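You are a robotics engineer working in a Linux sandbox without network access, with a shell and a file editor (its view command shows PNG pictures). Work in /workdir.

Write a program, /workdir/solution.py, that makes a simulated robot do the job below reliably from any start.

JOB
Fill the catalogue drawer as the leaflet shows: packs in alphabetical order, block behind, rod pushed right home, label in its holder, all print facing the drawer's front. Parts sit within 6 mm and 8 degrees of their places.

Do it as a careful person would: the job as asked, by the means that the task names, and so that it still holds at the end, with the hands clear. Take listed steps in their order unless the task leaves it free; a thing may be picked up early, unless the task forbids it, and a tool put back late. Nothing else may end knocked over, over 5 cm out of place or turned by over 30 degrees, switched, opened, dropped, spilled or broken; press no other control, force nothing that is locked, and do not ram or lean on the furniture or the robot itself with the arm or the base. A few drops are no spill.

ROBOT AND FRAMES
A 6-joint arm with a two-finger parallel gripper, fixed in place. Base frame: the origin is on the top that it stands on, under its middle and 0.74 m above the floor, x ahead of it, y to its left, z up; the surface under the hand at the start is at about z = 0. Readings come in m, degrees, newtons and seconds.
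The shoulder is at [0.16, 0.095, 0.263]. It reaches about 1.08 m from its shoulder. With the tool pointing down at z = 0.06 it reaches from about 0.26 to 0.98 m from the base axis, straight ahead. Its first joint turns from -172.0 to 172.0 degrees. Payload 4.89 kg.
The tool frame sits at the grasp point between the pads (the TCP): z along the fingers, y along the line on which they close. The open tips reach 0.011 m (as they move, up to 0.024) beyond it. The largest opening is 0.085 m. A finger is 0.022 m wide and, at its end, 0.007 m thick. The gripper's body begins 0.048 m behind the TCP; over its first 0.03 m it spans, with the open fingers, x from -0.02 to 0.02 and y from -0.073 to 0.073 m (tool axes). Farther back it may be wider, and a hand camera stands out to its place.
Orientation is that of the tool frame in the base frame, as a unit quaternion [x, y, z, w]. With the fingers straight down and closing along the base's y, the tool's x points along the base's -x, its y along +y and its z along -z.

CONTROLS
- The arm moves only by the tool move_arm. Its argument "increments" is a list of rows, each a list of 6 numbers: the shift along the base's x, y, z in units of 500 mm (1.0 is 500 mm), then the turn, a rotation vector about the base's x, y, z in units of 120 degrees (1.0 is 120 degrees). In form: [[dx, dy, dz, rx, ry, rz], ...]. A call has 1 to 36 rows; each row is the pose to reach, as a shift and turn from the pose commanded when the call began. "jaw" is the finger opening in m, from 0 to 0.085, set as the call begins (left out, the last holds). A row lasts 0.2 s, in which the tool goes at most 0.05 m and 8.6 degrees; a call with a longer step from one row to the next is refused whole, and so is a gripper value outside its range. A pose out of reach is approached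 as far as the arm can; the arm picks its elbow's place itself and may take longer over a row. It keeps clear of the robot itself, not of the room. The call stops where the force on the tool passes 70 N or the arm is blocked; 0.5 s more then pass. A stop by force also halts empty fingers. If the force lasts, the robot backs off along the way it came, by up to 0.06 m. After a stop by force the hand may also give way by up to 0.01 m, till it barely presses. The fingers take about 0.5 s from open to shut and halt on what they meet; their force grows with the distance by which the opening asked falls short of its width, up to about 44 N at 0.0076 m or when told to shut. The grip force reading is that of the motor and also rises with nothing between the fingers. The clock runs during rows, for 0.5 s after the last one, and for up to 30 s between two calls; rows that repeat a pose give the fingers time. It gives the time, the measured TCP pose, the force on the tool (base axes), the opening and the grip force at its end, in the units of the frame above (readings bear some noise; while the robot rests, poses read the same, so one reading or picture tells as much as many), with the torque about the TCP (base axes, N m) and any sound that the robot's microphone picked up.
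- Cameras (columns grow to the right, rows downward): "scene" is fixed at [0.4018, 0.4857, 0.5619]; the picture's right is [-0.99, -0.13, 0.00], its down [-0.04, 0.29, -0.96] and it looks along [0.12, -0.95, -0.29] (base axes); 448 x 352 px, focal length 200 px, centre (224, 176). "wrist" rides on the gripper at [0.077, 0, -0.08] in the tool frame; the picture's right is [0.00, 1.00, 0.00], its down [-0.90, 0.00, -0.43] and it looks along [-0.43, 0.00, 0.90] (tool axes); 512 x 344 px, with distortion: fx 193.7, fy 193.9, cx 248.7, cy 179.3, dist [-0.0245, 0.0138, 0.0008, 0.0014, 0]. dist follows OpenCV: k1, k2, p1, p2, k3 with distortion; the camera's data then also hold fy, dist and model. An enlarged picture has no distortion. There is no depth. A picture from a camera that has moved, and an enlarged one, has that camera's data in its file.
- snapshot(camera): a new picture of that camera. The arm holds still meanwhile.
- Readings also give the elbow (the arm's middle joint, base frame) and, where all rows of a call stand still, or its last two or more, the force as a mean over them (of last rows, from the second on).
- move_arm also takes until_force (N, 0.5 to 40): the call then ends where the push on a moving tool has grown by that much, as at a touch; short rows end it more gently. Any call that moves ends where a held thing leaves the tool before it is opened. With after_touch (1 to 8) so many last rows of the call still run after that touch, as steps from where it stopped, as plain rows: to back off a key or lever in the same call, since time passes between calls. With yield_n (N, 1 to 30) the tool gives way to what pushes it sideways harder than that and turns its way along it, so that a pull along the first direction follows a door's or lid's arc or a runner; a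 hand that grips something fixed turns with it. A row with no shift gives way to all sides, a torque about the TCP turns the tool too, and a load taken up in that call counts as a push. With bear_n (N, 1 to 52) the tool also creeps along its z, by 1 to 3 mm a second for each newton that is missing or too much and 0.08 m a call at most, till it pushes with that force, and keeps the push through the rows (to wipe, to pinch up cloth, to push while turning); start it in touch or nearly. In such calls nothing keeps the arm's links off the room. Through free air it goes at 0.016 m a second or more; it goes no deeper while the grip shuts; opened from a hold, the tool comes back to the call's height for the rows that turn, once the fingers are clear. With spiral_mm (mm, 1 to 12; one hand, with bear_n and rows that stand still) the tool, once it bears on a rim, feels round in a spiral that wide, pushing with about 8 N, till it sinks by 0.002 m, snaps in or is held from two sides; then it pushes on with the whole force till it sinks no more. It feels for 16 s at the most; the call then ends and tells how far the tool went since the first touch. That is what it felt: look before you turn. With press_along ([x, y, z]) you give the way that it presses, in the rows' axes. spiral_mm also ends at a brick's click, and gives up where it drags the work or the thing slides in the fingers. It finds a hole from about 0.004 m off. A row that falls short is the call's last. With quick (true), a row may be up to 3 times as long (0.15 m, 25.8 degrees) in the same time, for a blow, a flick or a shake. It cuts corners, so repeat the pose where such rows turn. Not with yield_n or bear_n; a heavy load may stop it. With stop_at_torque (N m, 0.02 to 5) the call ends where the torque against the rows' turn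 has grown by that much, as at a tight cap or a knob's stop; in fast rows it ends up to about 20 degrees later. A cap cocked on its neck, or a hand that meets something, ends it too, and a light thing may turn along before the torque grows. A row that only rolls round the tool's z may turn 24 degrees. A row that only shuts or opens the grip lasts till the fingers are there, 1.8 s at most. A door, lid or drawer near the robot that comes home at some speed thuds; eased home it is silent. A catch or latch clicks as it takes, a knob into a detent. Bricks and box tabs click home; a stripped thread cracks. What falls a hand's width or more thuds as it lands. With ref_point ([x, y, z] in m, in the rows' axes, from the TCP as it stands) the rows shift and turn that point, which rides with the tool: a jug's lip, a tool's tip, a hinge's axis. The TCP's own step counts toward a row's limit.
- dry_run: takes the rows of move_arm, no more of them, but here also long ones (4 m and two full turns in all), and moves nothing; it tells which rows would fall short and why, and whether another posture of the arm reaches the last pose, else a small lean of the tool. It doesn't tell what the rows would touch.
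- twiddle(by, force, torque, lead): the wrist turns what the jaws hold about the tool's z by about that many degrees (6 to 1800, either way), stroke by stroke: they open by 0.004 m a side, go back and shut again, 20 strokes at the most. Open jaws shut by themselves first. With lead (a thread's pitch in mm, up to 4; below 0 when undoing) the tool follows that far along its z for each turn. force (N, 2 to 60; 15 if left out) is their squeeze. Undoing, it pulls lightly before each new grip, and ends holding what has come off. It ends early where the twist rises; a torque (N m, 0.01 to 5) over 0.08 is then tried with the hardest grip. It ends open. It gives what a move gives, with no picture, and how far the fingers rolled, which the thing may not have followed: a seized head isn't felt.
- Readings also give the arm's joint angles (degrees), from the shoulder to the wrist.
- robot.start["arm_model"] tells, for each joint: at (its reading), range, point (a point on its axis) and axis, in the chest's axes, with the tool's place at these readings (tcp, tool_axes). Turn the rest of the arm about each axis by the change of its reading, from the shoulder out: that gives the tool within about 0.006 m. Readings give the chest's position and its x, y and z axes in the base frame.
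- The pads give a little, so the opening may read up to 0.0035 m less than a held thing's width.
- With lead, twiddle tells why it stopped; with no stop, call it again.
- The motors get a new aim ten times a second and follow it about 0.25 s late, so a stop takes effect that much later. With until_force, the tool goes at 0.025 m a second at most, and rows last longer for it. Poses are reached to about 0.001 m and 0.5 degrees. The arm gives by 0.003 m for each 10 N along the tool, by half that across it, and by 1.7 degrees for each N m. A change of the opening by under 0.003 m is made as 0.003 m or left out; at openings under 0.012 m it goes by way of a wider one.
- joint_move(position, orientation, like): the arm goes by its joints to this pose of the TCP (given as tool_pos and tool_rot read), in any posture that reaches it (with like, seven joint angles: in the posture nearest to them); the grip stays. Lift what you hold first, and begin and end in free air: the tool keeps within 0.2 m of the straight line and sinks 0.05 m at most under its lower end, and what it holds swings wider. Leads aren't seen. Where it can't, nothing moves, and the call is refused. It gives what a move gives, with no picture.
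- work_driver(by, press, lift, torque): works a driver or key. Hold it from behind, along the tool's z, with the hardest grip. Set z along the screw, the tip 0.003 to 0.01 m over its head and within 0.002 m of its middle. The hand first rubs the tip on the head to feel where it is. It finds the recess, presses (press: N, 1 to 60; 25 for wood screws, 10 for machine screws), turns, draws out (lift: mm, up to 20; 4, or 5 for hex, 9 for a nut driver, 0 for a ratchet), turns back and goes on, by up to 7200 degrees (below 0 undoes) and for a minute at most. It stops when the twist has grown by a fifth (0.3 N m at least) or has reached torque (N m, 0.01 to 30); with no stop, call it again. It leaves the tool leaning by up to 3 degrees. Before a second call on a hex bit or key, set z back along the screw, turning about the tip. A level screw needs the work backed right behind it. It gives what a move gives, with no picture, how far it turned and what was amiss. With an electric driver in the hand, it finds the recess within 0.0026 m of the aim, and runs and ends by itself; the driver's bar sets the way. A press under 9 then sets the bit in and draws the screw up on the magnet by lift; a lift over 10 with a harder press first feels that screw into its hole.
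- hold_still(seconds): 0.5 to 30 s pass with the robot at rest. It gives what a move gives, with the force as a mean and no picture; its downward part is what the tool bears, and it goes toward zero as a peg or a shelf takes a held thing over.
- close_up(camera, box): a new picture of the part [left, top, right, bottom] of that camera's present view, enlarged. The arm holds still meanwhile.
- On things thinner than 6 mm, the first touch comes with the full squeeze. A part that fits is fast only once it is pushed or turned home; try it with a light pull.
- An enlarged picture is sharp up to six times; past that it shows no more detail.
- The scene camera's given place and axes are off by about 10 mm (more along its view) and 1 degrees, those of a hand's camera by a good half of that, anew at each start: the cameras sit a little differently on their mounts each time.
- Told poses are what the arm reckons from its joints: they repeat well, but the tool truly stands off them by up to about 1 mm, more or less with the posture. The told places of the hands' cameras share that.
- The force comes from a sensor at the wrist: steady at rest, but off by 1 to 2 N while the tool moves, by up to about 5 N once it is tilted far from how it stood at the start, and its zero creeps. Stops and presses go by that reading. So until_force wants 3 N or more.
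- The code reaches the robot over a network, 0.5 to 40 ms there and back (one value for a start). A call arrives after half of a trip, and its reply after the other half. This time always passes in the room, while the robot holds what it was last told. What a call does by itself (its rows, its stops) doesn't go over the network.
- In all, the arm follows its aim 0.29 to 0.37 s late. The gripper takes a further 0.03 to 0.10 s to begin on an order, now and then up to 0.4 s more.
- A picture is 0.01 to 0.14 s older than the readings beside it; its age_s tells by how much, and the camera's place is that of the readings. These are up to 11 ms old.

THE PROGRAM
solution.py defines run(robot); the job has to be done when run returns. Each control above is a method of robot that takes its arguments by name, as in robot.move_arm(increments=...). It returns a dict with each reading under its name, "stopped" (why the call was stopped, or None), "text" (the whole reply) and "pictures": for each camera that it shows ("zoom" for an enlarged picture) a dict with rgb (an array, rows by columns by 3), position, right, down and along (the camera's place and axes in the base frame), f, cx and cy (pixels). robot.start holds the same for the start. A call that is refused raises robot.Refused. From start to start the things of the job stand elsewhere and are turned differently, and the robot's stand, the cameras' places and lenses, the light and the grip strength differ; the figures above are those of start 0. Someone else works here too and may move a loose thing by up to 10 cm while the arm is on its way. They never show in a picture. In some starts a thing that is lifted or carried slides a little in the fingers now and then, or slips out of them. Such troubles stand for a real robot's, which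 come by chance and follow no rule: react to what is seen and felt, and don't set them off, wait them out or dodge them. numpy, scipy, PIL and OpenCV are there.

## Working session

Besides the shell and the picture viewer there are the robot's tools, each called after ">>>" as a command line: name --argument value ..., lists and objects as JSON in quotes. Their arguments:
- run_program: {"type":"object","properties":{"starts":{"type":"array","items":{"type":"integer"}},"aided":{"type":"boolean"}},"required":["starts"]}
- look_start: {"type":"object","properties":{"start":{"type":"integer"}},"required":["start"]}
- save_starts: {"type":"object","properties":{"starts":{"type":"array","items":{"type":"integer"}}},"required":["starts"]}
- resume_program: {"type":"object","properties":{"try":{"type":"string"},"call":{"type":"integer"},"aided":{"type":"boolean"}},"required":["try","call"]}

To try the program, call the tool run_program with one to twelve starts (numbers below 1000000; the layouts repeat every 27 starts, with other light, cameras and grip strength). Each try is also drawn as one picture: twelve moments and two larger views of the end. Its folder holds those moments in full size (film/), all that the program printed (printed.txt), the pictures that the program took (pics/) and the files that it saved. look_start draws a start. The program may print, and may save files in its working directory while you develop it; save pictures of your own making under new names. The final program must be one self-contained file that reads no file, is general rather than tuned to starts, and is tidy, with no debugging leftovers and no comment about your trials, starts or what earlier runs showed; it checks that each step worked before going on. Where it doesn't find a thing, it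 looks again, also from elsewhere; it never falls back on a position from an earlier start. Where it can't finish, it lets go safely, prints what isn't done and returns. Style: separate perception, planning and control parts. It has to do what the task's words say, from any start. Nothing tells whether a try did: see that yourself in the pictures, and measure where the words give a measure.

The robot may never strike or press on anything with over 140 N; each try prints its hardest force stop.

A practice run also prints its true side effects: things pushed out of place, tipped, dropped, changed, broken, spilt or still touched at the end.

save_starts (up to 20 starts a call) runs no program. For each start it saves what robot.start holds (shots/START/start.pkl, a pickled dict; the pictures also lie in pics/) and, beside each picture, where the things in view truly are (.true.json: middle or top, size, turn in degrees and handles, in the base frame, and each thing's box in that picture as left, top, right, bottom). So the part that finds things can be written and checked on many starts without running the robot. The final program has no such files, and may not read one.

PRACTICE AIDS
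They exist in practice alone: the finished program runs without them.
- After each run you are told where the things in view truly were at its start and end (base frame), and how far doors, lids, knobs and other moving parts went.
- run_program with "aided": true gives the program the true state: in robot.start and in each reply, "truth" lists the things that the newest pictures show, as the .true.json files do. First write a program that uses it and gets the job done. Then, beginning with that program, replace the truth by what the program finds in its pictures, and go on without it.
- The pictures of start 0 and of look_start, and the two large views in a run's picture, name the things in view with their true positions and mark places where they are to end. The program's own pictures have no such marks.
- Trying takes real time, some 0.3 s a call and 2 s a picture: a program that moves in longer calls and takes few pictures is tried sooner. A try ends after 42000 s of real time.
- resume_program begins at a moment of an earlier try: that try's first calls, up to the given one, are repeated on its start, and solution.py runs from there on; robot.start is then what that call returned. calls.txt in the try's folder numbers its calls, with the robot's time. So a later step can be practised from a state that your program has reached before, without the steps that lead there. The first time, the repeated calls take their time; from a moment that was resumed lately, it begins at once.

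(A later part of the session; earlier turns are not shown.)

```bash
cd /workdir && ls && wc -l src/* dev/*.py && cat src/a_head.py src/b_shapes.py
```

```text
dev
pics
runs
shots
solution.py
src
start0
   107 src/a_head.py
   317 src/b_shapes.py
   425 src/c_vision.py
   458 src/d_plan.py
   283 src/e_control.py
   308 src/f_job.py
    50 dev/base0.py
    40 dev/collect.py
     8 dev/ed.py
    15 dev/fing.py
    63 dev/hooks.py
    27 dev/layouts.py
    51 dev/lib.py
   107 dev/measure.py
    13 dev/mont.py
    13 dev/ortho0.py
     5 dev/showdata.py
    14 dev/t_cal.py
    19 dev/t_col.py
    15 dev/t_find.py
    11 dev/t_fing.py
    11 dev/t_hand.py
     9 dev/t_lab.py
    21 dev/t_plan.py
     9 dev/t_v.py
    45 dev/tri.py
    17 dev/x_drawer.py
     8 dev/x_main.py
    10 dev/x_resume.py
  2479 total
"""Fill a catalogue drawer: five card packs, the follower block, the rod, the label.

Parts of this file: geometry, shapes, perception, planning, control, the job.
Lengths are in metres and angles in degrees; a pose is a 4 x 4 matrix.
"""
import copy
import functools
import itertools

import cv2
import numpy as np
from scipy.spatial.transform import Rotation

MM = 0.001
UP = np.array([0.0, 0.0, 1.0])


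class Setback(Exception):
    """A step did not work; it may be tried again once the things in doubt have been found anew."""

    def __init__(self, reason, *in_doubt):
        super().__init__(reason)
        self.in_doubt = in_doubt


# ============================================================================
# Geometry
# ============================================================================

def frame(rotation=None, position=(0.0, 0.0, 0.0)):
    pose = np.eye(4)
    if rotation is not None:
        pose[:3, :3] = rotation
    pose[:3, 3] = position
    return pose


def shift(x=0.0, y=0.0, z=0.0):
    return frame(position=(x, y, z))


def turn(axis, degrees):
    i, j = {"x": (1, 2), "y": (2, 0), "z": (0, 1)}[axis]
    c, s = np.cos(np.radians(degrees)), np.sin(np.radians(degrees))
    pose = np.eye(4)
    pose[i, i], pose[i, j], pose[j, i], pose[j, j] = c, -s, s, c
    return pose


def inverse(pose):
    return np.linalg.inv(pose)


def apply(pose, points):
    return np.asarray(points) @ pose[:3, :3].T + pose[:3, 3]


def from_twist(twist):
    """Pose of a shift (m) and a rotation vector (radians)."""
    return frame(cv2.Rodrigues(np.array(twist[3:], float))[0], twist[:3])


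def to_twist(pose):
    return np.r_[pose[:3, 3], Rotation.from_matrix(pose[:3, :3]).as_rotvec()]


def adjoint(pose):
    """Carries a small twist from the pose's own frame to its parent's."""
    rotation = pose[:3, :3]
    lever = np.cross(np.eye(3), pose[:3, 3]) @ rotation
    return np.block([[rotation, lever], [np.zeros((3, 3)), rotation]])


def apart(first, second):
    """Distance and angle between two poses."""
    chord = np.linalg.norm(first[:3, :3] - second[:3, :3]) / np.sqrt(8)
    return np.linalg.norm(first[:3, 3] - second[:3, 3]), 2 * np.degrees(np.arcsin(min(chord, 1.0)))


def blend(first, second, share):
    twist = to_twist(inverse(first) @ second)
    return first @ from_twist(twist * share)


def bearing(vector):
    return np.degrees(np.arctan2(vector[1], vector[0]))


def wrap(degrees):
    return (degrees + 180.0) % 360.0 - 180.0


def unit(vector):
    return np.asarray(vector) / (np.linalg.norm(vector, axis=-1, keepdims=True) + 1e-12)


def about(pivot, move):
    """The move, carried out in the pivot's frame."""
    return pivot @ move @ inverse(pivot)


def upright(pose):
    """The pose set level on the table."""
    return shift(*pose[:2, 3]) @ turn("z", bearing(pose[:3, 0]))


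DOWN = turn("y", 180)


# ============================================================================
# Shapes. Drawn in millimetres: x is the long side, print faces -y, z is up.
# ============================================================================

class Shape:
    """Solid boxes, outline points and coloured surface spots of a rigid thing."""

    def __init__(self, spacing):
        self.spacing = spacing
        self.solids = np.zeros((0, 2, 3))
        self.points, self.tangents = np.zeros((0, 3)), np.zeros((0, 3))
        self.radii, self.glossy = np.zeros(0), np.zeros(0, bool)
        self.spots, self.materials = np.zeros((0, 3)), []

    def line(self, start, end, radii=(0, 0), glossy=False, spacing=None):
        start, end = np.array(start, float), np.array(end, float)
        count = max(1, round(np.linalg.norm(end - start) / (spacing or self.spacing)))
        share = (np.arange(count) + 0.5) / count
        self.points = np.vstack([self.points, (start + np.outer(share, end - start)) * MM])
        self.tangents = np.vstack([self.tangents, np.tile(unit(end - start), (count, 1))])
        self.radii = np.r_[self.radii, (radii[0] + share * (radii[1] - radii[0])) * MM]
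        self.glossy = np.r_[self.glossy, np.full(count, glossy)]

    def path(self, *corners, **style):
        for start, end in zip(corners, corners[1:]):
            self.line(start, end, **style)

    def solid(self, xs, ys, zs):
        self.solids = np.vstack([self.solids, [np.sort(np.array([xs, ys, zs], float)).T * MM]])
        return self

    def box(self, xs, ys, zs, **style):
        self.solid(xs, ys, zs)
        for i, j in itertools.product((0, 1), repeat=2):
            self.line((xs[0], ys[i], zs[j]), (xs[1], ys[i], zs[j]), **style)
            self.line((xs[i], ys[0], zs[j]), (xs[i], ys[1], zs[j]), **style)
            self.line((xs[i], ys[j], zs[0]), (xs[i], ys[j], zs[1]), **style)

    def ring(self, y, z, radius, count=10):
        angles = np.linspace(0, 2 * np.pi, count + 1)
        radius /= np.cos(np.pi / count)
        self.path(*[(radius * np.cos(a), y, z + radius * np.sin(a)) for a in angles], spacing=4 * radius)

    def barrel(self, start, end, first, last, spacing=None):
        """Both flanks of a round brass piece with these radii at its ends."""
        for side in (-1, 1):
            self.line(start, end, (side * first, side * last), True, spacing)

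    def paint(self, material, xs, ys, zs):
        spots = np.array(list(itertools.product(xs, ys, zs))) * MM
        self.spots = np.vstack([self.spots, spots])
        self.materials += [material] * len(spots)

    @property
    def corners(self):
        return np.array(list(itertools.product(*zip(self.solids[:, 0].min(0), self.solids[:, 1].max(0)))))

    @property
    def middle(self):
        return self.corners.mean(0)

    @property
    def radius(self):
        return np.linalg.norm(self.corners[0] - self.middle)


PACK_COLOURS = ("red", "yellow", "green", "blue", "purple")  # A-D, E-H, I-M, N-R, S-Z
PACK_THICKNESS, PACK_HEIGHT, BLOCK_HEIGHT = 24 * MM, 76 * MM, 96 * MM
FLOOR, INNER_FRONT, INNER_BACK, FRONT_HEIGHT = 6 * MM, 18 * MM, 169.3 * MM, 96 * MM
HOLE_HEIGHT, HOLDER_SEAT, HOLDER_MIDDLE = 17 * MM, 65 * MM, -1.85 * MM
ROD_HALF, KNOB_LENGTH, LABEL_HEIGHT = 97 * MM, 18 * MM, 32 * MM


def tab_place(rank):
    """The tab on the front cover steps to the right with the pack's rank in the alphabet."""
    return (25 * rank - 50) * MM


def pack_shape(rank):
    shape, colour, tab = Shape(4), PACK_COLOURS[rank], tab_place(rank) / MM
    shape.box((-62.5, 62.5), (-12, 12), (0, 76))
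    shape.solid((tab - 12.4, tab + 12.4), (-12, -9.8), (75, 92))
    for y in (-12, -9.8):
        shape.path((tab - 12.4, y, 76), (tab - 12.4, y, 92), (tab + 12.4, y, 92), (tab + 12.4, y, 76))
    for side in (-1, 1):
        y = side * 10.5
        shape.path((-62.5, y, 0), (-62.5, y, 76), (62.5, y, 76), (62.5, y, 0))
        shape.ring(side * 12, 11, 4, 8)
    for z in (27, 31):
        shape.path((-62.6, -12, z), (62.6, -12, z), (62.6, 12, z), (-62.6, 12, z), (-62.6, -12, z), spacing=8)
    shape.path((-27.7, -12, 38.7), (27.7, -12, 38.7), (27.7, -12, 68.8), (-27.7, -12, 68.8), (-27.7, -12, 38.7))
    shape.paint("cards", range(-56, 57, 14), (-4, 4), [76])
    shape.paint("cards", (-62.5, 62.5), [0], (15, 45, 65))
    shape.paint(colour, (-55, -40, 40, 55), (-12, 12), (15, 42, 55, 68))
    shape.paint(colour, (-24, 24), [12], (43, 50, 57, 64))
    shape.paint("paper", (-24, 24), [-12], (43, 50, 57, 64))
    shape.paint(colour, (tab - 6, tab + 6), [-9.8], (81, 87))
    return shape


def block_shape():
    shape = Shape(4)
    shape.box((-62.5, 62.5), (-12, 12), (0, 52))
    shape.box((-15.8, 15.8), (-8.6, 8.6), (52, 95.6), glossy=True)
    shape.paint("walnut", (-55, -42, -28, 28, 42, 55), (-5, 5), [52])
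    shape.paint("walnut", range(-54, 55, 27), (-12, 12), (20, 42))
    shape.paint("brass", (-9, 0, 9), [0], [96])
    shape.paint("brass", (-8, 8), (-9, 9), (62, 74, 86))
    shape.paint("brass", (-16, 16), [0], (62, 74, 86))
    return shape


def drawer_shape():
    """The origin is at the foot of the front's outer face."""
    shape = Shape(6)
    shape.box((-76, 76), (0, 18), (0, 96), spacing=4)
    shape.box((-65, 65), (169.3, 177.3), (0, 58))
    shape.solid((-66, 66), (17, 170), (0, 5.5))
    shape.path((-65, 18, 5.5), (65, 18, 5.5), (65, 169.3, 5.5), (-65, 169.3, 5.5), (-65, 18, 5.5), spacing=12)
    shape.box((-30, 30), (-5.4, 0), (61, 65))
    for side in (-1, 1):
        shape.box((side * 65, side * 72), (18, 177.3), (0, 58))
        shape.box((side * 30, side * 34), (-5.4, 0), (65, 95), spacing=4)
        shape.box((side * 25, side * 30), (-5.4, -3.7), (65, 94))
    shape.solid((-8, 8), (-22, -12), (40, 56))
    shape.ring(-19, 48, 10, 12)
    shape.ring(-0.2, 17, 7, 12)
    shape.ring(-0.2, 17, 3.15, 8)
    shape.paint("front", range(-66, 67, 12), [9], [96])
    shape.paint("front", (-64, -48, 48, 64), [0], (25, 50, 75))
    shape.paint("front", (-50, -20, 20, 50), [18], (65, 85))
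    shape.paint("oak", (-68.5, 68.5), range(30, 170, 25), [58])
    shape.paint("oak", range(-50, 51, 25), [173.3], [58])
    shape.paint("oak", (-35, 0, 35), (55, 95, 135), [6])
    shape.paint("brass", (-3, 3), [-17], [57.5])
    return shape


def rod_shape():
    """The point is at +x, the knob at -x."""
    shape = Shape(2.5)
    for wide, high in ((5.5, 5.5), (7.3, 3), (3, 7.3)):
        shape.solid((-95, -81), (-wide, wide), (-high, high))
    shape.solid((-97, -79), (-4, 4), (-4, 4))
    shape.solid((-79, 96.5), (-0.4, 0.4), (-0.4, 0.4))
    shape.barrel((-95, 0, 0), (-81, 0, 0), 8, 8, 1.2)
    shape.barrel((-76, 0, 0), (90, 0, 0), 2.5, 2.5, 3.5)
    shape.barrel((90, 0, 0), (96, 0, 0), 2.5, 0.7, 0.7)
    for x, radius in ((-97, 6), (-95, 8), (-81, 8), (-79, 6)):
        shape.path(*[(x, radius * np.cos(a), radius * np.sin(a)) for a in np.linspace(0, 2 * np.pi, 21)], glossy=True)
    shape.paint("brass", range(-70, 93, 9), [0], [0.5])
    shape.paint("brass", (-93, -88, -83), (-4.5, 0, 4.5), [6])
    return shape


def rest_shape():
    shape = Shape(4)
    shape.box((-70, 70), (-17, 17), (0, 6))
    for end in (-1, 1):
        shape.solid((end * 60, end * 67), (-9, 9), (6, 17.4))
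        for side in (-1, 1):
            shape.box((end * 60, end * 67), (side * 3.2, side * 9), (6, 23))
    shape.paint("brown", range(-54, 55, 18), (-11, 11), [6])
    return shape


def label_shape():
    shape = Shape(2)
    shape.box((-29, 29), (-1, 1), (0, 32))
    shape.paint("cards", range(-24, 25, 8), [0], [32])
    shape.paint("paper", (-26, 26), [-1], (10, 15, 20))
    shape.paint("red", (-20, 0, 20), [-1], [29.5])
    return shape


def stand_shape():
    shape = Shape(3)
    shape.box((-24, 24), (-16, 16), (0, 5.5))
    for side in (-1, 1):
        shape.box((-24, 24), (side * 1.3, side * 9), (5.5, 12.7))
    shape.paint("brown", (-18, -6, 6, 18), (-12, 12), [5.5])
    shape.paint("brown", (-18, -6, 6, 18), (-6, 6), [12.7])
    return shape


def leaflet_shape():
    """The sheet lies in z = 0; the solid also stands for the easel under it."""
    shape = Shape(12).solid((-210, 210), (0, 305), (-190, 0))
    shape.path((-210, 0, 0), (210, 0, 0), (210, 305, 0), (-210, 305, 0), (-210, 0, 0))
    shape.paint("paper", range(-200, 201, 50), (8, 85, 160, 240, 290), [0])
    return shape


def tip_reach(gap):
    """How far the fingertips stand beyond the TCP at this opening."""
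    return np.sqrt(0.0571 ** 2 - (gap / 2 - 0.0058) ** 2) - 0.0328


def hand_shape(gap):
    """The gripper in the tool frame, with the edges of its pads."""
    shape, half, tip = Shape(1.5), gap / 2 / MM + 0.2, tip_reach(gap) / MM
    for side in (-1, 1):
        shape.solid((-11, 11), (side * half, side * (half + 6.7)), (tip - 37.5, tip))
        shape.solid((-8, 8), (side * (half + 6), side * (half + 15)), (tip - 45, tip - 5))
        shape.solid((-20, 20), (side * (half + 2), side * (half + 36)), (-75, tip - 38))
        shape.solid((-20, 20), (side * min(half + 2, half / 2 + 4), side * 74), (-90, tip - 55))
        shape.line((-11, side * half, tip - 36), (-11, side * half, tip - 4))
        shape.line((-8, side * half, tip - 0.2), (8, side * half, tip - 0.2), spacing=0.8)
        shape.line((11, side * (half + 1.55), tip - 30), (11, side * (half + 1.55), tip - 4))
        shape.line((11, side * (half + 6.7), tip - 30), (11, side * (half + 6.7), tip - 4))
    return shape.solid((-20, 20), (-30, 30), (-90, -57))


FLAT = (shift(z=12 * MM) @ turn("x", 90), shift(z=12 * MM) @ turn("x", -90))
ON_END = (shift(z=62.5 * MM) @ turn("y", 90), shift(z=62.5 * MM) @ turn("y", -90))
HALF_TURNS = tuple(about(shift(z=PACK_HEIGHT / 2), turn(axis, 180)) for axis in "xyz")


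class Thing:
    """A named thing, and where it was last seen.

    stances and fallen are the ways in which it rests on the table;
    lookalikes are the turns that leave most of its outline as it is.
    """

    def __init__(self, name, shape, marks, stances=(np.eye(4),), fallen=(), lookalikes=(), enough=0.4):
        self.name, self.shape, self.marks, self.stances, self.fallen = name, shape, marks, stances, fallen
        self.lookalikes, self.enough = lookalikes, enough
        self.pose = self.holder = None

    @property
    def middle(self):
        return apply(self.pose, self.shape.middle)


class World:
    """Everything on the table that the job is about."""

    def __init__(self):
        self.drawer = Thing("drawer", drawer_shape(), ("front", "oak"), enough=0.3)
        self.packs = [Thing(f"{colour} pack", pack_shape(rank), (colour, colour, "cards"), fallen=FLAT + ON_END,
                            lookalikes=HALF_TURNS) for rank, colour in enumerate(PACK_COLOURS)]
        self.block = Thing("block", block_shape(), ("walnut", "brass"), fallen=(FLAT[0], ON_END[0]))
        self.rod = Thing("rod", rod_shape(), ("brass",), (shift(z=20 * MM), shift(z=5.3 * MM) @ turn("y", 1.85)),
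                         enough=0.33)
        self.rest = Thing("rod rest", rest_shape(), ("brown",))
        self.label = Thing("label", label_shape(), ("paper", "brown"), (shift(z=6 * MM),))
        self.stand = Thing("label stand", stand_shape(), ("brown",))
        self.leaflet = Thing("leaflet", leaflet_shape(), ("paper", "paper", "walnut"), (turn("x", 60),))
        self.plinth = Thing("robot stand", Shape(10).solid((-140, 140), (-210, 140), (78, 100)), ())
        self.plinth.shape.solid((-5, 125), (-65, 65), (100, 330))
        self.plinth.pose = np.eye(4)
        self.things = [self.drawer, self.leaflet, *self.packs, self.block, self.rest, self.rod,
                       self.stand, self.label, self.plinth]
        self.rod.holder, self.label.holder = self.rest, self.stand
        self.filed, self.table = [], []

    def put(self, thing, pose):
        """Notes a new pose; the drawer takes its contents along."""
        if thing is self.drawer:
            for part in self.filed:
                part.pose = pose @ inverse(thing.pose) @ part.pose
        thing.pose = pose

    def with_(self, thing):
        """The thing and those that it lies in or holds."""
        for group in ([self.drawer, *self.filed], [self.rod, self.rest], [self.label, self.stand]):
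            if thing in group:
                return group
        return [thing]

    def solids(self, *but):
        return [(thing.pose, thing.shape.solids) for thing in self.things
                if thing.pose is not None and thing not in but]

    def figure(self, thing):
        """The thing's shape and the solids that may hide it; the drawer's contents count as its own."""
        contents, shape = self.filed if thing is self.drawer else [], copy.copy(thing.shape)
        for part in contents:
            boxes = np.sort(apply(inverse(thing.pose) @ part.pose, part.shape.solids), axis=1)
            shape.solids = np.vstack([shape.solids, boxes])
        return shape, self.solids(thing, *contents)

    def bounds(self):
        """The pole on the robot's stand, and the wall behind the leaflet."""
        bounds = [(np.eye(4), np.array([[[-0.115, -0.195, 0], [-0.065, -0.145, 1.5]]]))]
        if self.leaflet.pose is not None:
            bounds.append((upright(self.leaflet.pose), np.array([[[-2, 0.19, 0], [2, 0.6, 2]]])))
        return bounds

    def in_work_area(self, places):
        """Within the arm's reach, round the drawer, and not behind the leaflet."""
        inside = np.linalg.norm(places[..., :2], axis=-1) < 1.2
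        if self.drawer.pose is not None:
            inside &= np.linalg.norm(places - self.drawer.middle, axis=-1) < 0.75
        if self.leaflet.pose is not None:
            inside &= apply(inverse(upright(self.leaflet.pose)), places)[..., 1] < 0.15
        return inside

    def ground(self, place):
        """The height of what a thing at this place rests on."""
        if self.drawer.pose is None:
            return 0
        x, y, _ = apply(inverse(self.drawer.pose), place)
        return FLOOR if abs(x) < 65 * MM and INNER_FRONT < y < INNER_BACK else 0

    def is_plausible(self, thing, pose):
        """The leaflet faces the drawer; all else lies in the work area, and not inside something."""
        if thing is self.leaflet:
            return apply(inverse(upright(pose)), self.drawer.middle)[1] < 0
        points, buried = apply(pose, thing.shape.points), 0
        for other, boxes in self.solids(thing, *self.filed):
            local = apply(inverse(other), points)[:, None]
            buried += ((local > boxes[:, 0]) & (local < boxes[:, 1])).all(2).any(1).mean()
        return buried < 0.2 and points[:, 2].min() > -6 * MM and self.in_work_area(apply(pose, thing.shape.middle))
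```

```bash
cd /workdir && cat src/d_plan.py
```

```text
# ============================================================================
# Planning
# ============================================================================

CRUISE = 0.115  # height at which the hand and its load pass over everything loose
OPEN = 0.085


class Kinematics:
    """Closed-form kinematics of the arm, elbow up; sizes are taken from its model."""

    def __init__(self, start):
        model = start["arm_model"]
        point = np.array(model["point"]) + start["chest position"]
        tcp = np.array(model["tcp"]) + start["chest position"]
        side = np.array(model["axis"][1])
        in_plane = np.eye(3) - np.outer(side, side)
        self.shoulder = point[0]
        self.upper = np.linalg.norm(in_plane @ (point[3] - point[1]))
        self.fore = np.linalg.norm(in_plane @ (point[4] - point[3]))
        self.offset = side @ (point[5] - point[0])
        self.wrist = abs((tcp - point[5]) @ model["axis"][5])
        self.hand = abs((tcp - point[5]) @ model["axis"][6])
        limits = np.delete(np.array(model["range"]), 2, axis=0)
        self.low = np.maximum(limits[:, 0] + 2.0, [-180, -180, 14, -180, 20, -180])
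        self.high = np.minimum(limits[:, 1] - 2.0, [180, 180, 180, 280, 160, 180])

    def joints(self, pose, strict=True):
        """Joint angles that give this tool pose; if there are none, None (strict) or the nearest."""
        centre = pose[:3, 3] - self.hand * pose[:3, 2] - self.shoulder
        radius = max(np.hypot(centre[0], centre[1]), self.offset)
        swing = bearing(centre) - np.degrees(np.arcsin(self.offset / radius))
        m = (turn("z", -swing) @ pose @ DOWN)[:3, :3]
        pitch = np.arctan2(m[0, 2], m[2, 2])
        out = np.sqrt(radius ** 2 - self.offset ** 2) - self.wrist * np.cos(pitch)
        high = centre[2] + self.wrist * np.sin(pitch)
        cosine = (out ** 2 + high ** 2 - self.upper ** 2 - self.fore ** 2) / (2 * self.upper * self.fore)
        if strict and (cosine >= 1 or radius < self.offset + 0.04):
            return None
        cosine = np.clip(cosine, -1, 1)
        elbow = np.arccos(cosine)
        lift = np.arctan2(out, high) - np.arctan2(self.fore * np.sin(elbow), self.upper + self.fore * cosine)
        angles = np.degrees([0, lift, elbow, lift + elbow - pitch, np.pi / 2 + np.arcsin(np.clip(m[1, 2], -1, 1)),
                             -np.arctan2(m[1, 0], m[1, 1])])
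        angles[0] = swing
        return angles if not strict or np.all((angles >= self.low) & (angles <= self.high)) else None

    def chain(self, angles):
        """The tool pose, and the places of the elbow and the three wrist joints."""
        swing, lift, elbow, bend, tilt, roll = angles
        at_elbow = frame(position=self.shoulder) @ turn("z", swing) @ turn("y", lift) @ shift(z=self.upper)
        first = at_elbow @ turn("y", elbow) @ shift(z=self.fore) @ turn("y", -bend)
        second = first @ shift(y=self.offset)
        third = second @ shift(x=self.wrist)
        tool = third @ turn("x", 90 - tilt) @ turn("z", -roll) @ DOWN @ shift(z=self.hand)
        return tool, np.array([link[:3, 3] for link in (at_elbow, first, second, third)])

    def pose(self, angles):
        return self.chain(angles)[0]


def hand_balls(gap):
    """Balls (x, y, z, radius) in the tool frame that outline the gripper and its camera."""
    half, tip = gap / 2 / MM, tip_reach(gap) / MM
    finger = [(11, out, up) for out in (0, 7) for up in (0, 9, 18, 28)]
    finger += [(7, 14.5, up) for up in (8, 18, 30)] + [(19.5, 3, 38), (19.5, 18, 40), (19.5, 33, 48), (19.5, 10, 55)]
    balls = [(x, side * (half + out), tip - up, 0) for wide, out, up in finger
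             for x in (-wide, 0, wide) for side in (-1, 1)]
    balls += [(0, y, -68, 23) for y in (-52, -26, 0, 26, 52)] + [(0, y, -95, 25) for y in (-48, 48)]
    balls += [(-38, 0, -88, 23), (83, 0, -92, 20), (55, 0, -112, 22)]
    return np.array(balls + [(0, 0, z, 46) for z in (-115, -150, -190)]) * MM


class Room:
    """The free space for the arm, at one finger opening and perhaps with a thing in the hand."""

    def __init__(self, world, kinematics, gap, held=None, in_hand=None, ignore=()):
        self.kinematics, self.balls = kinematics, hand_balls(gap)
        self.fingers = len(self.balls)
        if held is not None:
            load = np.c_[apply(in_hand, held.shape.points), np.abs(held.shape.radii)]
            self.balls = np.vstack([self.balls, load[::1 + len(load) // 110]])
        solids = world.solids(held, *ignore) + world.bounds()
        self.backs = np.array([inverse(pose @ frame(position=box.mean(0))) for pose, boxes in solids for box in boxes])
        self.halves = np.vstack([(boxes[:, 1] - boxes[:, 0]) / 2 for _, boxes in solids])

    def distances(self, points):
        """From each point to the nearest box."""
        beyond = np.abs(self.backs[:, :3, :3] @ points.T + self.backs[:, :3, 3:]) - self.halves[..., None]
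        return (np.sqrt((beyond.clip(0) ** 2).sum(1)) + beyond.max(1).clip(None, 0)).min(0)

    def lowest(self, pose):
        return (apply(pose, self.balls[:, :3])[:, 2] - self.balls[:, 3]).min()

    def clearance(self, pose):
        """The least gap of hand, load and arm at this tool pose; below zero if it cannot be taken."""
        angles = self.kinematics.joints(pose)
        if angles is None:
            return -1.0
        elbow, first, second, third = self.kinematics.chain(angles)[1]
        links = np.vstack([np.linspace(elbow, first, 7), second, third])
        hand, radii = apply(pose, self.balls[:, :3]), self.balls[:, 3]
        upper_arm = np.linspace(self.kinematics.shoulder, elbow, 8) + second - first
        to_self = np.linalg.norm(hand[:, None] - upper_arm, axis=2).min(1) - radii - 0.08
        return min((self.distances(hand) - radii).min(), to_self.min(),
                   self.distances(np.vstack([links, upper_arm[4:]])).min() - 0.078,
                   (hand[:, 2] - radii)[:self.fingers].min(), links[:, 2].min() - 0.09)

    def along(self, *poses):
        """The least clearance on straight lines through these poses."""
        least = min(self.clearance(pose) for pose in poses)
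        for first, second in zip(poses, poses[1:]):
            for share in np.linspace(0, 1, 2 + int(apart(first, second)[0] / 0.012))[1:-1]:
                if least < 0:
                    return least
                least = min(least, self.clearance(blend(first, second, share)))
        return least

    def way_out(self, pose, margin=MM, height=CRUISE):
        """Poses that lead from this one up to cruising height, or None."""
        if self.clearance(pose) < margin:
            return None
        rise = max(height + 0.006 - self.lowest(pose), 0.02)
        outward = unit((pose[:3, 3] - self.kinematics.shoulder) * (1, 1, 0))
        backward = -pose[:3, 2] * (1, 1, 0)
        for first, aside in ((0, rise * backward), (0, 0 * outward), (0, -0.08 * outward), (0, 0.08 * outward),
                             (0.7, 0.08 * outward), (0.7, 0.15 * outward), (0.7, 0.15 * backward)):
            offsets = [0.015 * UP, 0.025 * UP + first * aside] if first else [0.015 * UP]
            way = [frame(position=offset) @ pose for offset in (*offsets, rise * UP + aside)]
            if self.clearance(way[-1]) > 0.008 and self.along(pose, *way) >= margin:
                return way
        return None

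    def route(self, start, goal):
        """Poses of a free way between two poses at cruising height, or None."""
        ends = [self.kinematics.joints(start, strict=False), self.kinematics.joints(goal)]
        if ends[1] is None:
            return None
        slack = [(pose, min(self.clearance(pose), self.lowest(pose) - CRUISE + 0.02) - 3 * MM) for pose in (start, goal)]

        def free(pose):
            margin = min(0.015, *(gap + 0.1 * apart(pose, end)[0] for end, gap in slack))
            return min(self.clearance(pose), self.lowest(pose) - CRUISE + 0.02) > margin

        def leg(first, second):
            poses = [self.kinematics.pose(angles) for angles in
                     np.linspace(first, second, 3 + int(np.abs((second - first) * (1, 1, 1, 0.5, 0.5, 0.3)).max() / 1.5))]
            return poses if all(free(pose) for pose in poses[::5] + poses) else None

        def detours():
            yield []
            for height in (0.04, 0.1, 0.2):
                yield [self.kinematics.joints(shift(z=height) @ self.kinematics.pose(np.mean(ends, axis=0)))]
                yield [self.kinematics.joints(shift(z=height) @ pose) for pose in (start, goal)]
            tucked = [np.array([end[0], 5, 88, 93, 90, end[5]]) for end in ends]
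            yield tucked
            generator = np.random.default_rng(0)
            for _ in range(150):
                yield [end + (high - end) * generator.uniform(-0.2, 1.2, 6) + generator.normal(0, 6, 6)
                       for end, high in zip(ends, tucked)]

        for vias in detours():
            if all(via is not None for via in vias):
                stops = [ends[0], *vias, ends[1]]
                legs = list(itertools.takewhile(bool, map(leg, stops, stops[1:])))
                if len(legs) == len(vias) + 1:
                    return [pose for poses in legs for pose in poses[1:]]
        return None


class Grip:
    """A way to hold a thing: the tool's pose on it, and the width between the pads.

    The fingers come down tilted about their closing line and rolled about the thing's length.
    A thing with a foot (y, z from the seat) rocks on it into line with rolled pads as they shut.
    """

    def __init__(self, seat, width, depth, tilt=0, roll=0, spare=0.016, cost=0.0, foot=None):
        level = seat @ turn("y", tilt) @ DOWN @ shift(z=depth - tip_reach(width))
        edge, below = foot or (0, 0)
        self.approach = about(seat @ shift(0, -np.sign(roll) * edge, -below), turn("x", roll)) @ level
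        self.hold = level if foot else self.approach
        self.width, self.roll = width, roll
        self.opening = min(width + spare + 2 * below * np.sin(np.radians(abs(roll))), OPEN)
        self.cost = cost + abs(tilt) / 15 + abs(roll) / (3 if foot else 15) + (spare < 0.012)

    def is_steep(self, pose):
        """Whether the fingers point well down when the thing has this pose."""
        return (pose @ self.hold)[2, 2] < -0.48


def sides(x, z, headings=(0, 180)):
    """Seats for a grip at a point of a thing, with the camera on either side."""
    return [shift(x, 0, z) @ turn("z", heading) for heading in headings]


def pack_grips():
    return [Grip(seat, PACK_THICKNESS, (12 - abs(tilt) / 10) * MM, tilt, roll, spare, foot=(0.012, PACK_HEIGHT))
            for seat in sides(0, PACK_HEIGHT) for tilt in (0, 10, -10, 20, -20, 30, -30)
            for roll in (0, 6, -6, 12, -12, 18, -18) for spare in (0.018, 0.008)]


def tab_grips(rank):
    return [Grip(shift(y=-10.9 * MM) @ seat, 2.3 * MM, (12 - abs(tilt) / 5) * MM, tilt, spare=0.005)
            for seat in sides(tab_place(rank), 92 * MM) for tilt in (0, 15, -15, 30, -30)]


def block_grips():
    return [Grip(seat, width, 15 * MM, tilt, roll, cost=cost, foot=(0.012, BLOCK_HEIGHT))
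            for headings, width, cost, rolls in (((0, 180), 18 * MM, 0, (0, 8, -8)), ((90, 270), 32 * MM, 1, [0]))
            for seat in sides(0, BLOCK_HEIGHT, headings) for tilt in (0, 12, -12, 24, -24) for roll in rolls]


def label_grips():
    return [Grip(seat, 2 * MM, (10 - abs(tilt) / 10) * MM, tilt, roll, foot=(0, LABEL_HEIGHT))
            for seat in sides(0, LABEL_HEIGHT) for tilt in (0, 10, -10, 20, -20, 30, -30) for roll in (0, 4, -4, 8, -8)]


def rod_grips():
    """For threading: near the middle, with the camera over the point."""
    return [Grip(*sides(x, 0, [180]), 5 * MM, 3.3 * MM + deeper - abs(tilt) * 0.2 * MM, tilt, roll, cost=-200 * deeper)
            for x, tilt in ((0, 0), (-0.008, 10)) for roll in (0, 12, -12, 24, -24) for deeper in (0, 4 * MM)]


def knob_grips():
    """The hand leans back, so that the camera clears the drawer."""
    return [Grip(*sides(-0.09, 0, [heading]), 16 * MM, 2 * MM, tilt) for heading, tilt in ((180, 15), (0, -10))]


def drawer_grips():
    """On the front's top, beside the label and across from the first tab."""
    return [Grip(shift(y=INNER_FRONT / 2) @ seat, INNER_FRONT, (11 - abs(tilt) / 5) * MM, tilt, spare=0.012)
            for seat in sides(0.05, FRONT_HEIGHT) for tilt in (0, 15, -15)]


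def shifting_grips(world, thing):
    """Grips for carrying a thing that lies awkwardly. One at a slant can also turn it by a quarter."""
    slants = (0, 20, -20, 35, -35, 45, -45, 58, -58)
    if thing is world.rod:
        return [Grip(seat, 5 * MM, depth * MM - 11 * MM * np.tan(np.radians(abs(tilt))), tilt, roll, spare,
                     cost=20 * abs(x + 0.03) - depth / 2)
                for x in (-0.06, -0.03, 0, 0.03) for seat in sides(x, 0) for depth in (3, 5, 7) for tilt in slants
                for roll, spare in ((0, 0.016), (10, 0.007), (-10, 0.007), (24, 0.016), (-24, 0.016))]
    if thing is world.block:
        return [Grip(seat, width, MM, tilt, cost=-abs(tilt) / 15 + abs(abs(tilt) - 45) / 30)
                for headings, width in (((0, 180), 18 * MM), ((90, 270), 32 * MM))
                for seat in sides(0, 0.08, headings) for tilt in (*slants, 75, -75, 90, -90, 110, -110)]
    if thing not in world.packs:
        return []
    grips, middle = [], shift(z=PACK_HEIGHT / 2)
    for angle, aside, seat in itertools.product(range(0, 360, 15), (0, -0.03, 0.03), sides(0, 0)):
        ray = turn("y", angle) @ shift(x=aside)
        inside = apply(ray, np.outer(np.arange(75) * MM, UP))
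        reach = np.flatnonzero((np.abs(inside) < (0.0625, 1, PACK_HEIGHT / 2)).all(1))[-1] * MM
        grips.append(Grip(middle @ ray @ shift(z=reach) @ seat, PACK_THICKNESS, 0.02, cost=20 * abs(aside)))
    for x, face, seat, tilt in itertools.product((0, -0.02, 0.02, -0.045, 0.045), (90, -90), sides(0, 0), slants):
        grip = Grip(shift(x) @ middle @ turn("x", face) @ seat, PACK_HEIGHT, MM, tilt, cost=20 * abs(x))
        if abs(grip.hold[0, 3] - tab_place(world.packs.index(thing))) > 0.031:
            grips.append(grip)
    return grips


def slot(rank):
    """Where the pack of this rank, or after them the block, stands in the drawer."""
    return shift(0, INNER_FRONT + (12.8 + 24.8 * rank) * MM, FLOOR)


def rod_at(inserted):
    """The rod in the drawer's frame, with this length of it past the front's face."""
    return shift(0, inserted - ROD_HALF, HOLE_HEIGHT) @ turn("z", 90)


ROD_STARTED, ROD_THREADED, ROD_HOME = 47 * MM, 152 * MM, 2 * ROD_HALF - KNOB_LENGTH
LABEL_PLACE = shift(0, HOLDER_MIDDLE, HOLDER_SEAT)


def pack_course(rank):
    """A pack goes in leaning back on its heel, which leaves room for the finger before it."""
    leaning, room = slot(rank) @ about(shift(y=PACK_THICKNESS / 2), turn("x", -12)), (17 - 3 * rank) * MM
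    return [shift(0, back, up) @ leaning for back, up in ((room + 0.003, CRUISE), (room, 0.003), (0, 0.003), (0, 0.001))]


def block_course():
    """The block comes down over the back wall, which is lower than the packs, and then moves up to them."""
    return [shift(0, back, up) @ slot(5) for back, up in ((0.006, CRUISE), (0.006, 0.06), (0.0008, 0.057), (0.0008, 0.001))]


def rod_course():
    """The rod is first held over the drawer, from where the camera sees both."""
    return [shift(z=up) @ rod_at(inserted) for inserted, up in
            ((0.1, CRUISE + 0.02), (-0.035, CRUISE), (-0.035, 0), (-0.005, 0), (ROD_STARTED, 0))]


def knob_course():
    return [rod_at(ROD_STARTED), rod_at(ROD_THREADED)]


def label_course():
    return [shift(z=up) @ LABEL_PLACE for up in (0.058, 0.035, 0.0125)]


def push_course(heading):
    """Tool poses that push the knob with the shut fingertips' edge; the hand leans back to pass under the pull."""
    edge = turn("x", 25) @ shift(y=-11 * MM) @ turn("z", heading) @ DOWN @ shift(z=-tip_reach(0))
    return [shift(0, inserted - 2 * ROD_HALF, HOLE_HEIGHT - 0.5 * MM) @ edge
            for inserted in (ROD_THREADED - 0.012, ROD_HOME + 4 * MM)]


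class Planner:
    """Chooses views, grips and places that the arm can take."""

    def __init__(self, world, kinematics):
        self.world, self.kinematics = world, kinematics

    def room(self, gap, held=None, in_hand=None, ignore=()):
        return Room(self.world, self.kinematics, gap, held, in_hand, ignore)

    def travel(self, start, goal):
        """A measure of how far the joints turn."""
        first, second = self.kinematics.joints(start, strict=False), self.kinematics.joints(goal)
        return np.inf if second is None else np.abs(second - first) @ (1, 1, 1, 1, 1, 0.5) / 200

    def lookout(self, heading):
        """A high pose from which the camera overlooks the table in this direction."""
        return (shift(*self.kinematics.shoulder[:2]) @ turn("z", heading) @ shift(0.46, 0, 0.46)
                @ turn("y", -9) @ turn("z", -90) @ DOWN @ turn("y", 8))

    def view(self, room, start, mount, target, screens, wanted=UP, distance=0.27, heading=None):
        """A tool pose from which the camera sees the target, as nearly as may be from the wanted side."""
        options = []
        ways = [unit(wanted), UP] + [(turn("z", round_) @ turn("y", lean))[:3, 2]
                                     for lean in (15, 30, 45) for round_ in range(0, 360, 30)]
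        for way, extra in itertools.product(ways, (0, 0.06, 0.14)):
            eye = target + way * (distance + extra)
            if hidden(target[None], eye, screens)[0]:
                continue
            tipped = from_twist(np.r_[eye, unit(np.cross(UP, way)) * np.arccos(min(way[2], 1))])
            for spin in range(0, 360, 30):
                pose = tipped @ turn("z", spin) @ DOWN @ turn("y", 8) @ frame(position=-mount[:3, 3])
                cost = 6 * np.linalg.norm(way - ways[0]) + 10 * extra
                cost += self.travel(start, pose) + (0 if heading is None else abs(wrap(spin - heading)) / 30)
                options.append((cost, pose))
        for _, pose in sorted(options, key=lambda option: option[0]):
            if room.lowest(pose) > CRUISE and room.clearance(pose) > 0.02:
                return pose
        raise Setback("there is no place to look from")

    def pick(self, thing, pose, grip):
        """The ways (empty, loaded) out from this grip on the thing at this pose, or None."""
        tool = pose @ grip.approach
        if self.kinematics.joints(tool) is None:
            return None
        now, thing.pose = thing.pose, pose
        room, thing.pose = self.room(grip.opening), now
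        empty = room.way_out(tool, height=max(CRUISE, apply(pose, thing.shape.corners)[:, 2].max() + 0.02))
        if empty is None:
            return None
        raised = shift(z=0.012) @ tool
        loaded = self.room(grip.width, thing, inverse(grip.hold)).way_out(raised, -2 * MM)
        return loaded and (empty, [raised, *loaded])

    def delivers(self, thing, grip, course):
        """Whether the thing, held so, can follow its course in the drawer's frame."""
        world = self.world
        poses = [world.drawer.pose @ step @ grip.hold for step in course]
        room = self.room(grip.width, thing, inverse(grip.hold), world.with_(world.drawer))
        return (room.along(*poses) > 0.004 and
                self.room(grip.width, ignore=[thing]).clearance(poses[-1]) > -2 * MM)

    def choose_grip(self, start, thing, pose, grips, serves):
        """The handiest grip that can be taken at this pose and that serves the purpose, or None."""
        for grip in sorted(grips, key=lambda grip: grip.cost + self.travel(start, pose @ grip.approach)):
            if self.pick(thing, pose, grip) and serves(grip):
                return grip
        return None

    def push(self):
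        """Tool poses by which the rod can be pushed home, from cruising height on, or None."""
        room = self.room(0, ignore=[self.world.rod])
        for heading in (-90, 90):
            poses = [self.world.drawer.pose @ step for step in push_course(heading)]
            way = room.along(*poses) > -2 * MM and room.way_out(poses[0])
            if way:
                return way[::-1] + poses
        return None

    def can_deliver(self, thing, grips, course):
        return any(self.delivers(thing, grip, course) for grip in plainest(grips, 12) if not grip.roll)

    def detour(self, thing, serving):
        """Grips and a spot that bring the thing a step nearer to being taken with a serving grip, or None."""
        grips, onward = shifting_grips(self.world, thing), serving
        takeable = functools.cache(lambda grip: self.pick(thing, thing.pose, grip))

        def steepest(choice, *poses):
            steep = [grip for grip in choice if all(grip.is_steep(pose) for pose in poses)]
            return sorted(steep, key=lambda grip: grip.cost + 8 * max((pose @ grip.hold)[2, 2] for pose in poses))

        for stances in (thing.stances[-1:], ON_END, FLAT) if thing.fallen else (thing.stances[-1:],):
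            for stance in stances:
                usable = list(itertools.islice(filter(takeable, steepest(grips, thing.pose, stance)), 6))
                next_grips = steepest(onward, stance)[:6]
                for spot in itertools.islice(self.spots(thing, [stance], 0.035), 2500 if usable else 0):
                    fitting = [grip for grip in usable if self.pick(thing, spot, grip)]
                    if fitting and any(self.pick(thing, spot, grip) for grip in next_grips):
                        return fitting, spot
            onward = [grip for grip in grips if any((pose @ grip.hold)[2, 2] < -0.7 for pose in thing.stances + stances)]
        return None

    def can_thread(self):
        rod = self.world.rod
        return (self.can_deliver(rod, knob_grips(), knob_course()) and
                self.can_deliver(rod, rod_grips(), rod_course()) and bool(self.push()))

    def slide(self, spot):
        """A grip and the drawer's poses for sliding it over the table to this spot, or None."""
        drawer, group = self.world.drawer, self.world.with_(self.world.drawer)
        middle = frame(position=drawer.shape.middle)
        poses = [blend(drawer.pose @ middle, spot @ middle, share) @ inverse(middle) for share in np.linspace(0, 1, 16)]
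        for grip in sorted(drawer_grips(), key=lambda grip: grip.cost):
            tools = [pose @ grip.hold for pose in poses]
            if self.room(grip.width, drawer, inverse(grip.hold), group).along(*tools) > 4 * MM:
                rolls = [self.kinematics.joints(tool)[5] for tool in tools]
                if np.abs(np.diff(rolls)).max() < 90:
                    return grip, poses
        return None

    def handy_spot(self, is_handy):
        """The nearest spot to which the drawer can be slid and where this test holds."""
        drawer, now = self.world.drawer, self.world.drawer.pose
        for spot in self.spots(drawer, drawer.stances, 0.05):
            self.world.put(drawer, spot)
            handy = is_handy()
            self.world.put(drawer, now)
            if handy and self.slide(spot):
                return spot
        raise Setback("there is no room to work at the drawer", drawer)

    def spots(self, thing, stances, margin):
        """Free poses on the table for the thing, the least move first; all lie where things have been seen."""
        others = self.room(0, ignore=self.world.with_(thing) if thing is self.world.drawer else [thing])
        hull = cv2.convexHull(np.float32(self.world.table))
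        centred = [shift(*-apply(stance, thing.shape.middle)[:2]) @ stance for stance in stances]
        outline = thing.shape.points[::1 + len(thing.shape.points) // 120]
        middle, facing = thing.middle[:2], bearing(thing.pose[:3, 0])
        steps = itertools.product(np.arange(-12, 13) * 0.03, np.arange(-12, 13) * 0.03, range(-180, 180, 15))
        for x, y, angle in sorted(steps, key=lambda step: np.hypot(*step[:2]) + abs(step[2]) / 1000):
            place = middle + (x, y)
            for stance in centred if cv2.pointPolygonTest(hull, tuple(place), True) > -0.02 else ():
                spot = shift(*place) @ turn("z", facing + angle) @ stance
                if others.distances(apply(spot, outline)).min() > margin:
                    yield spot


def plainest(grips, count=4):
    return sorted(grips, key=lambda grip: grip.cost)[:count]
```

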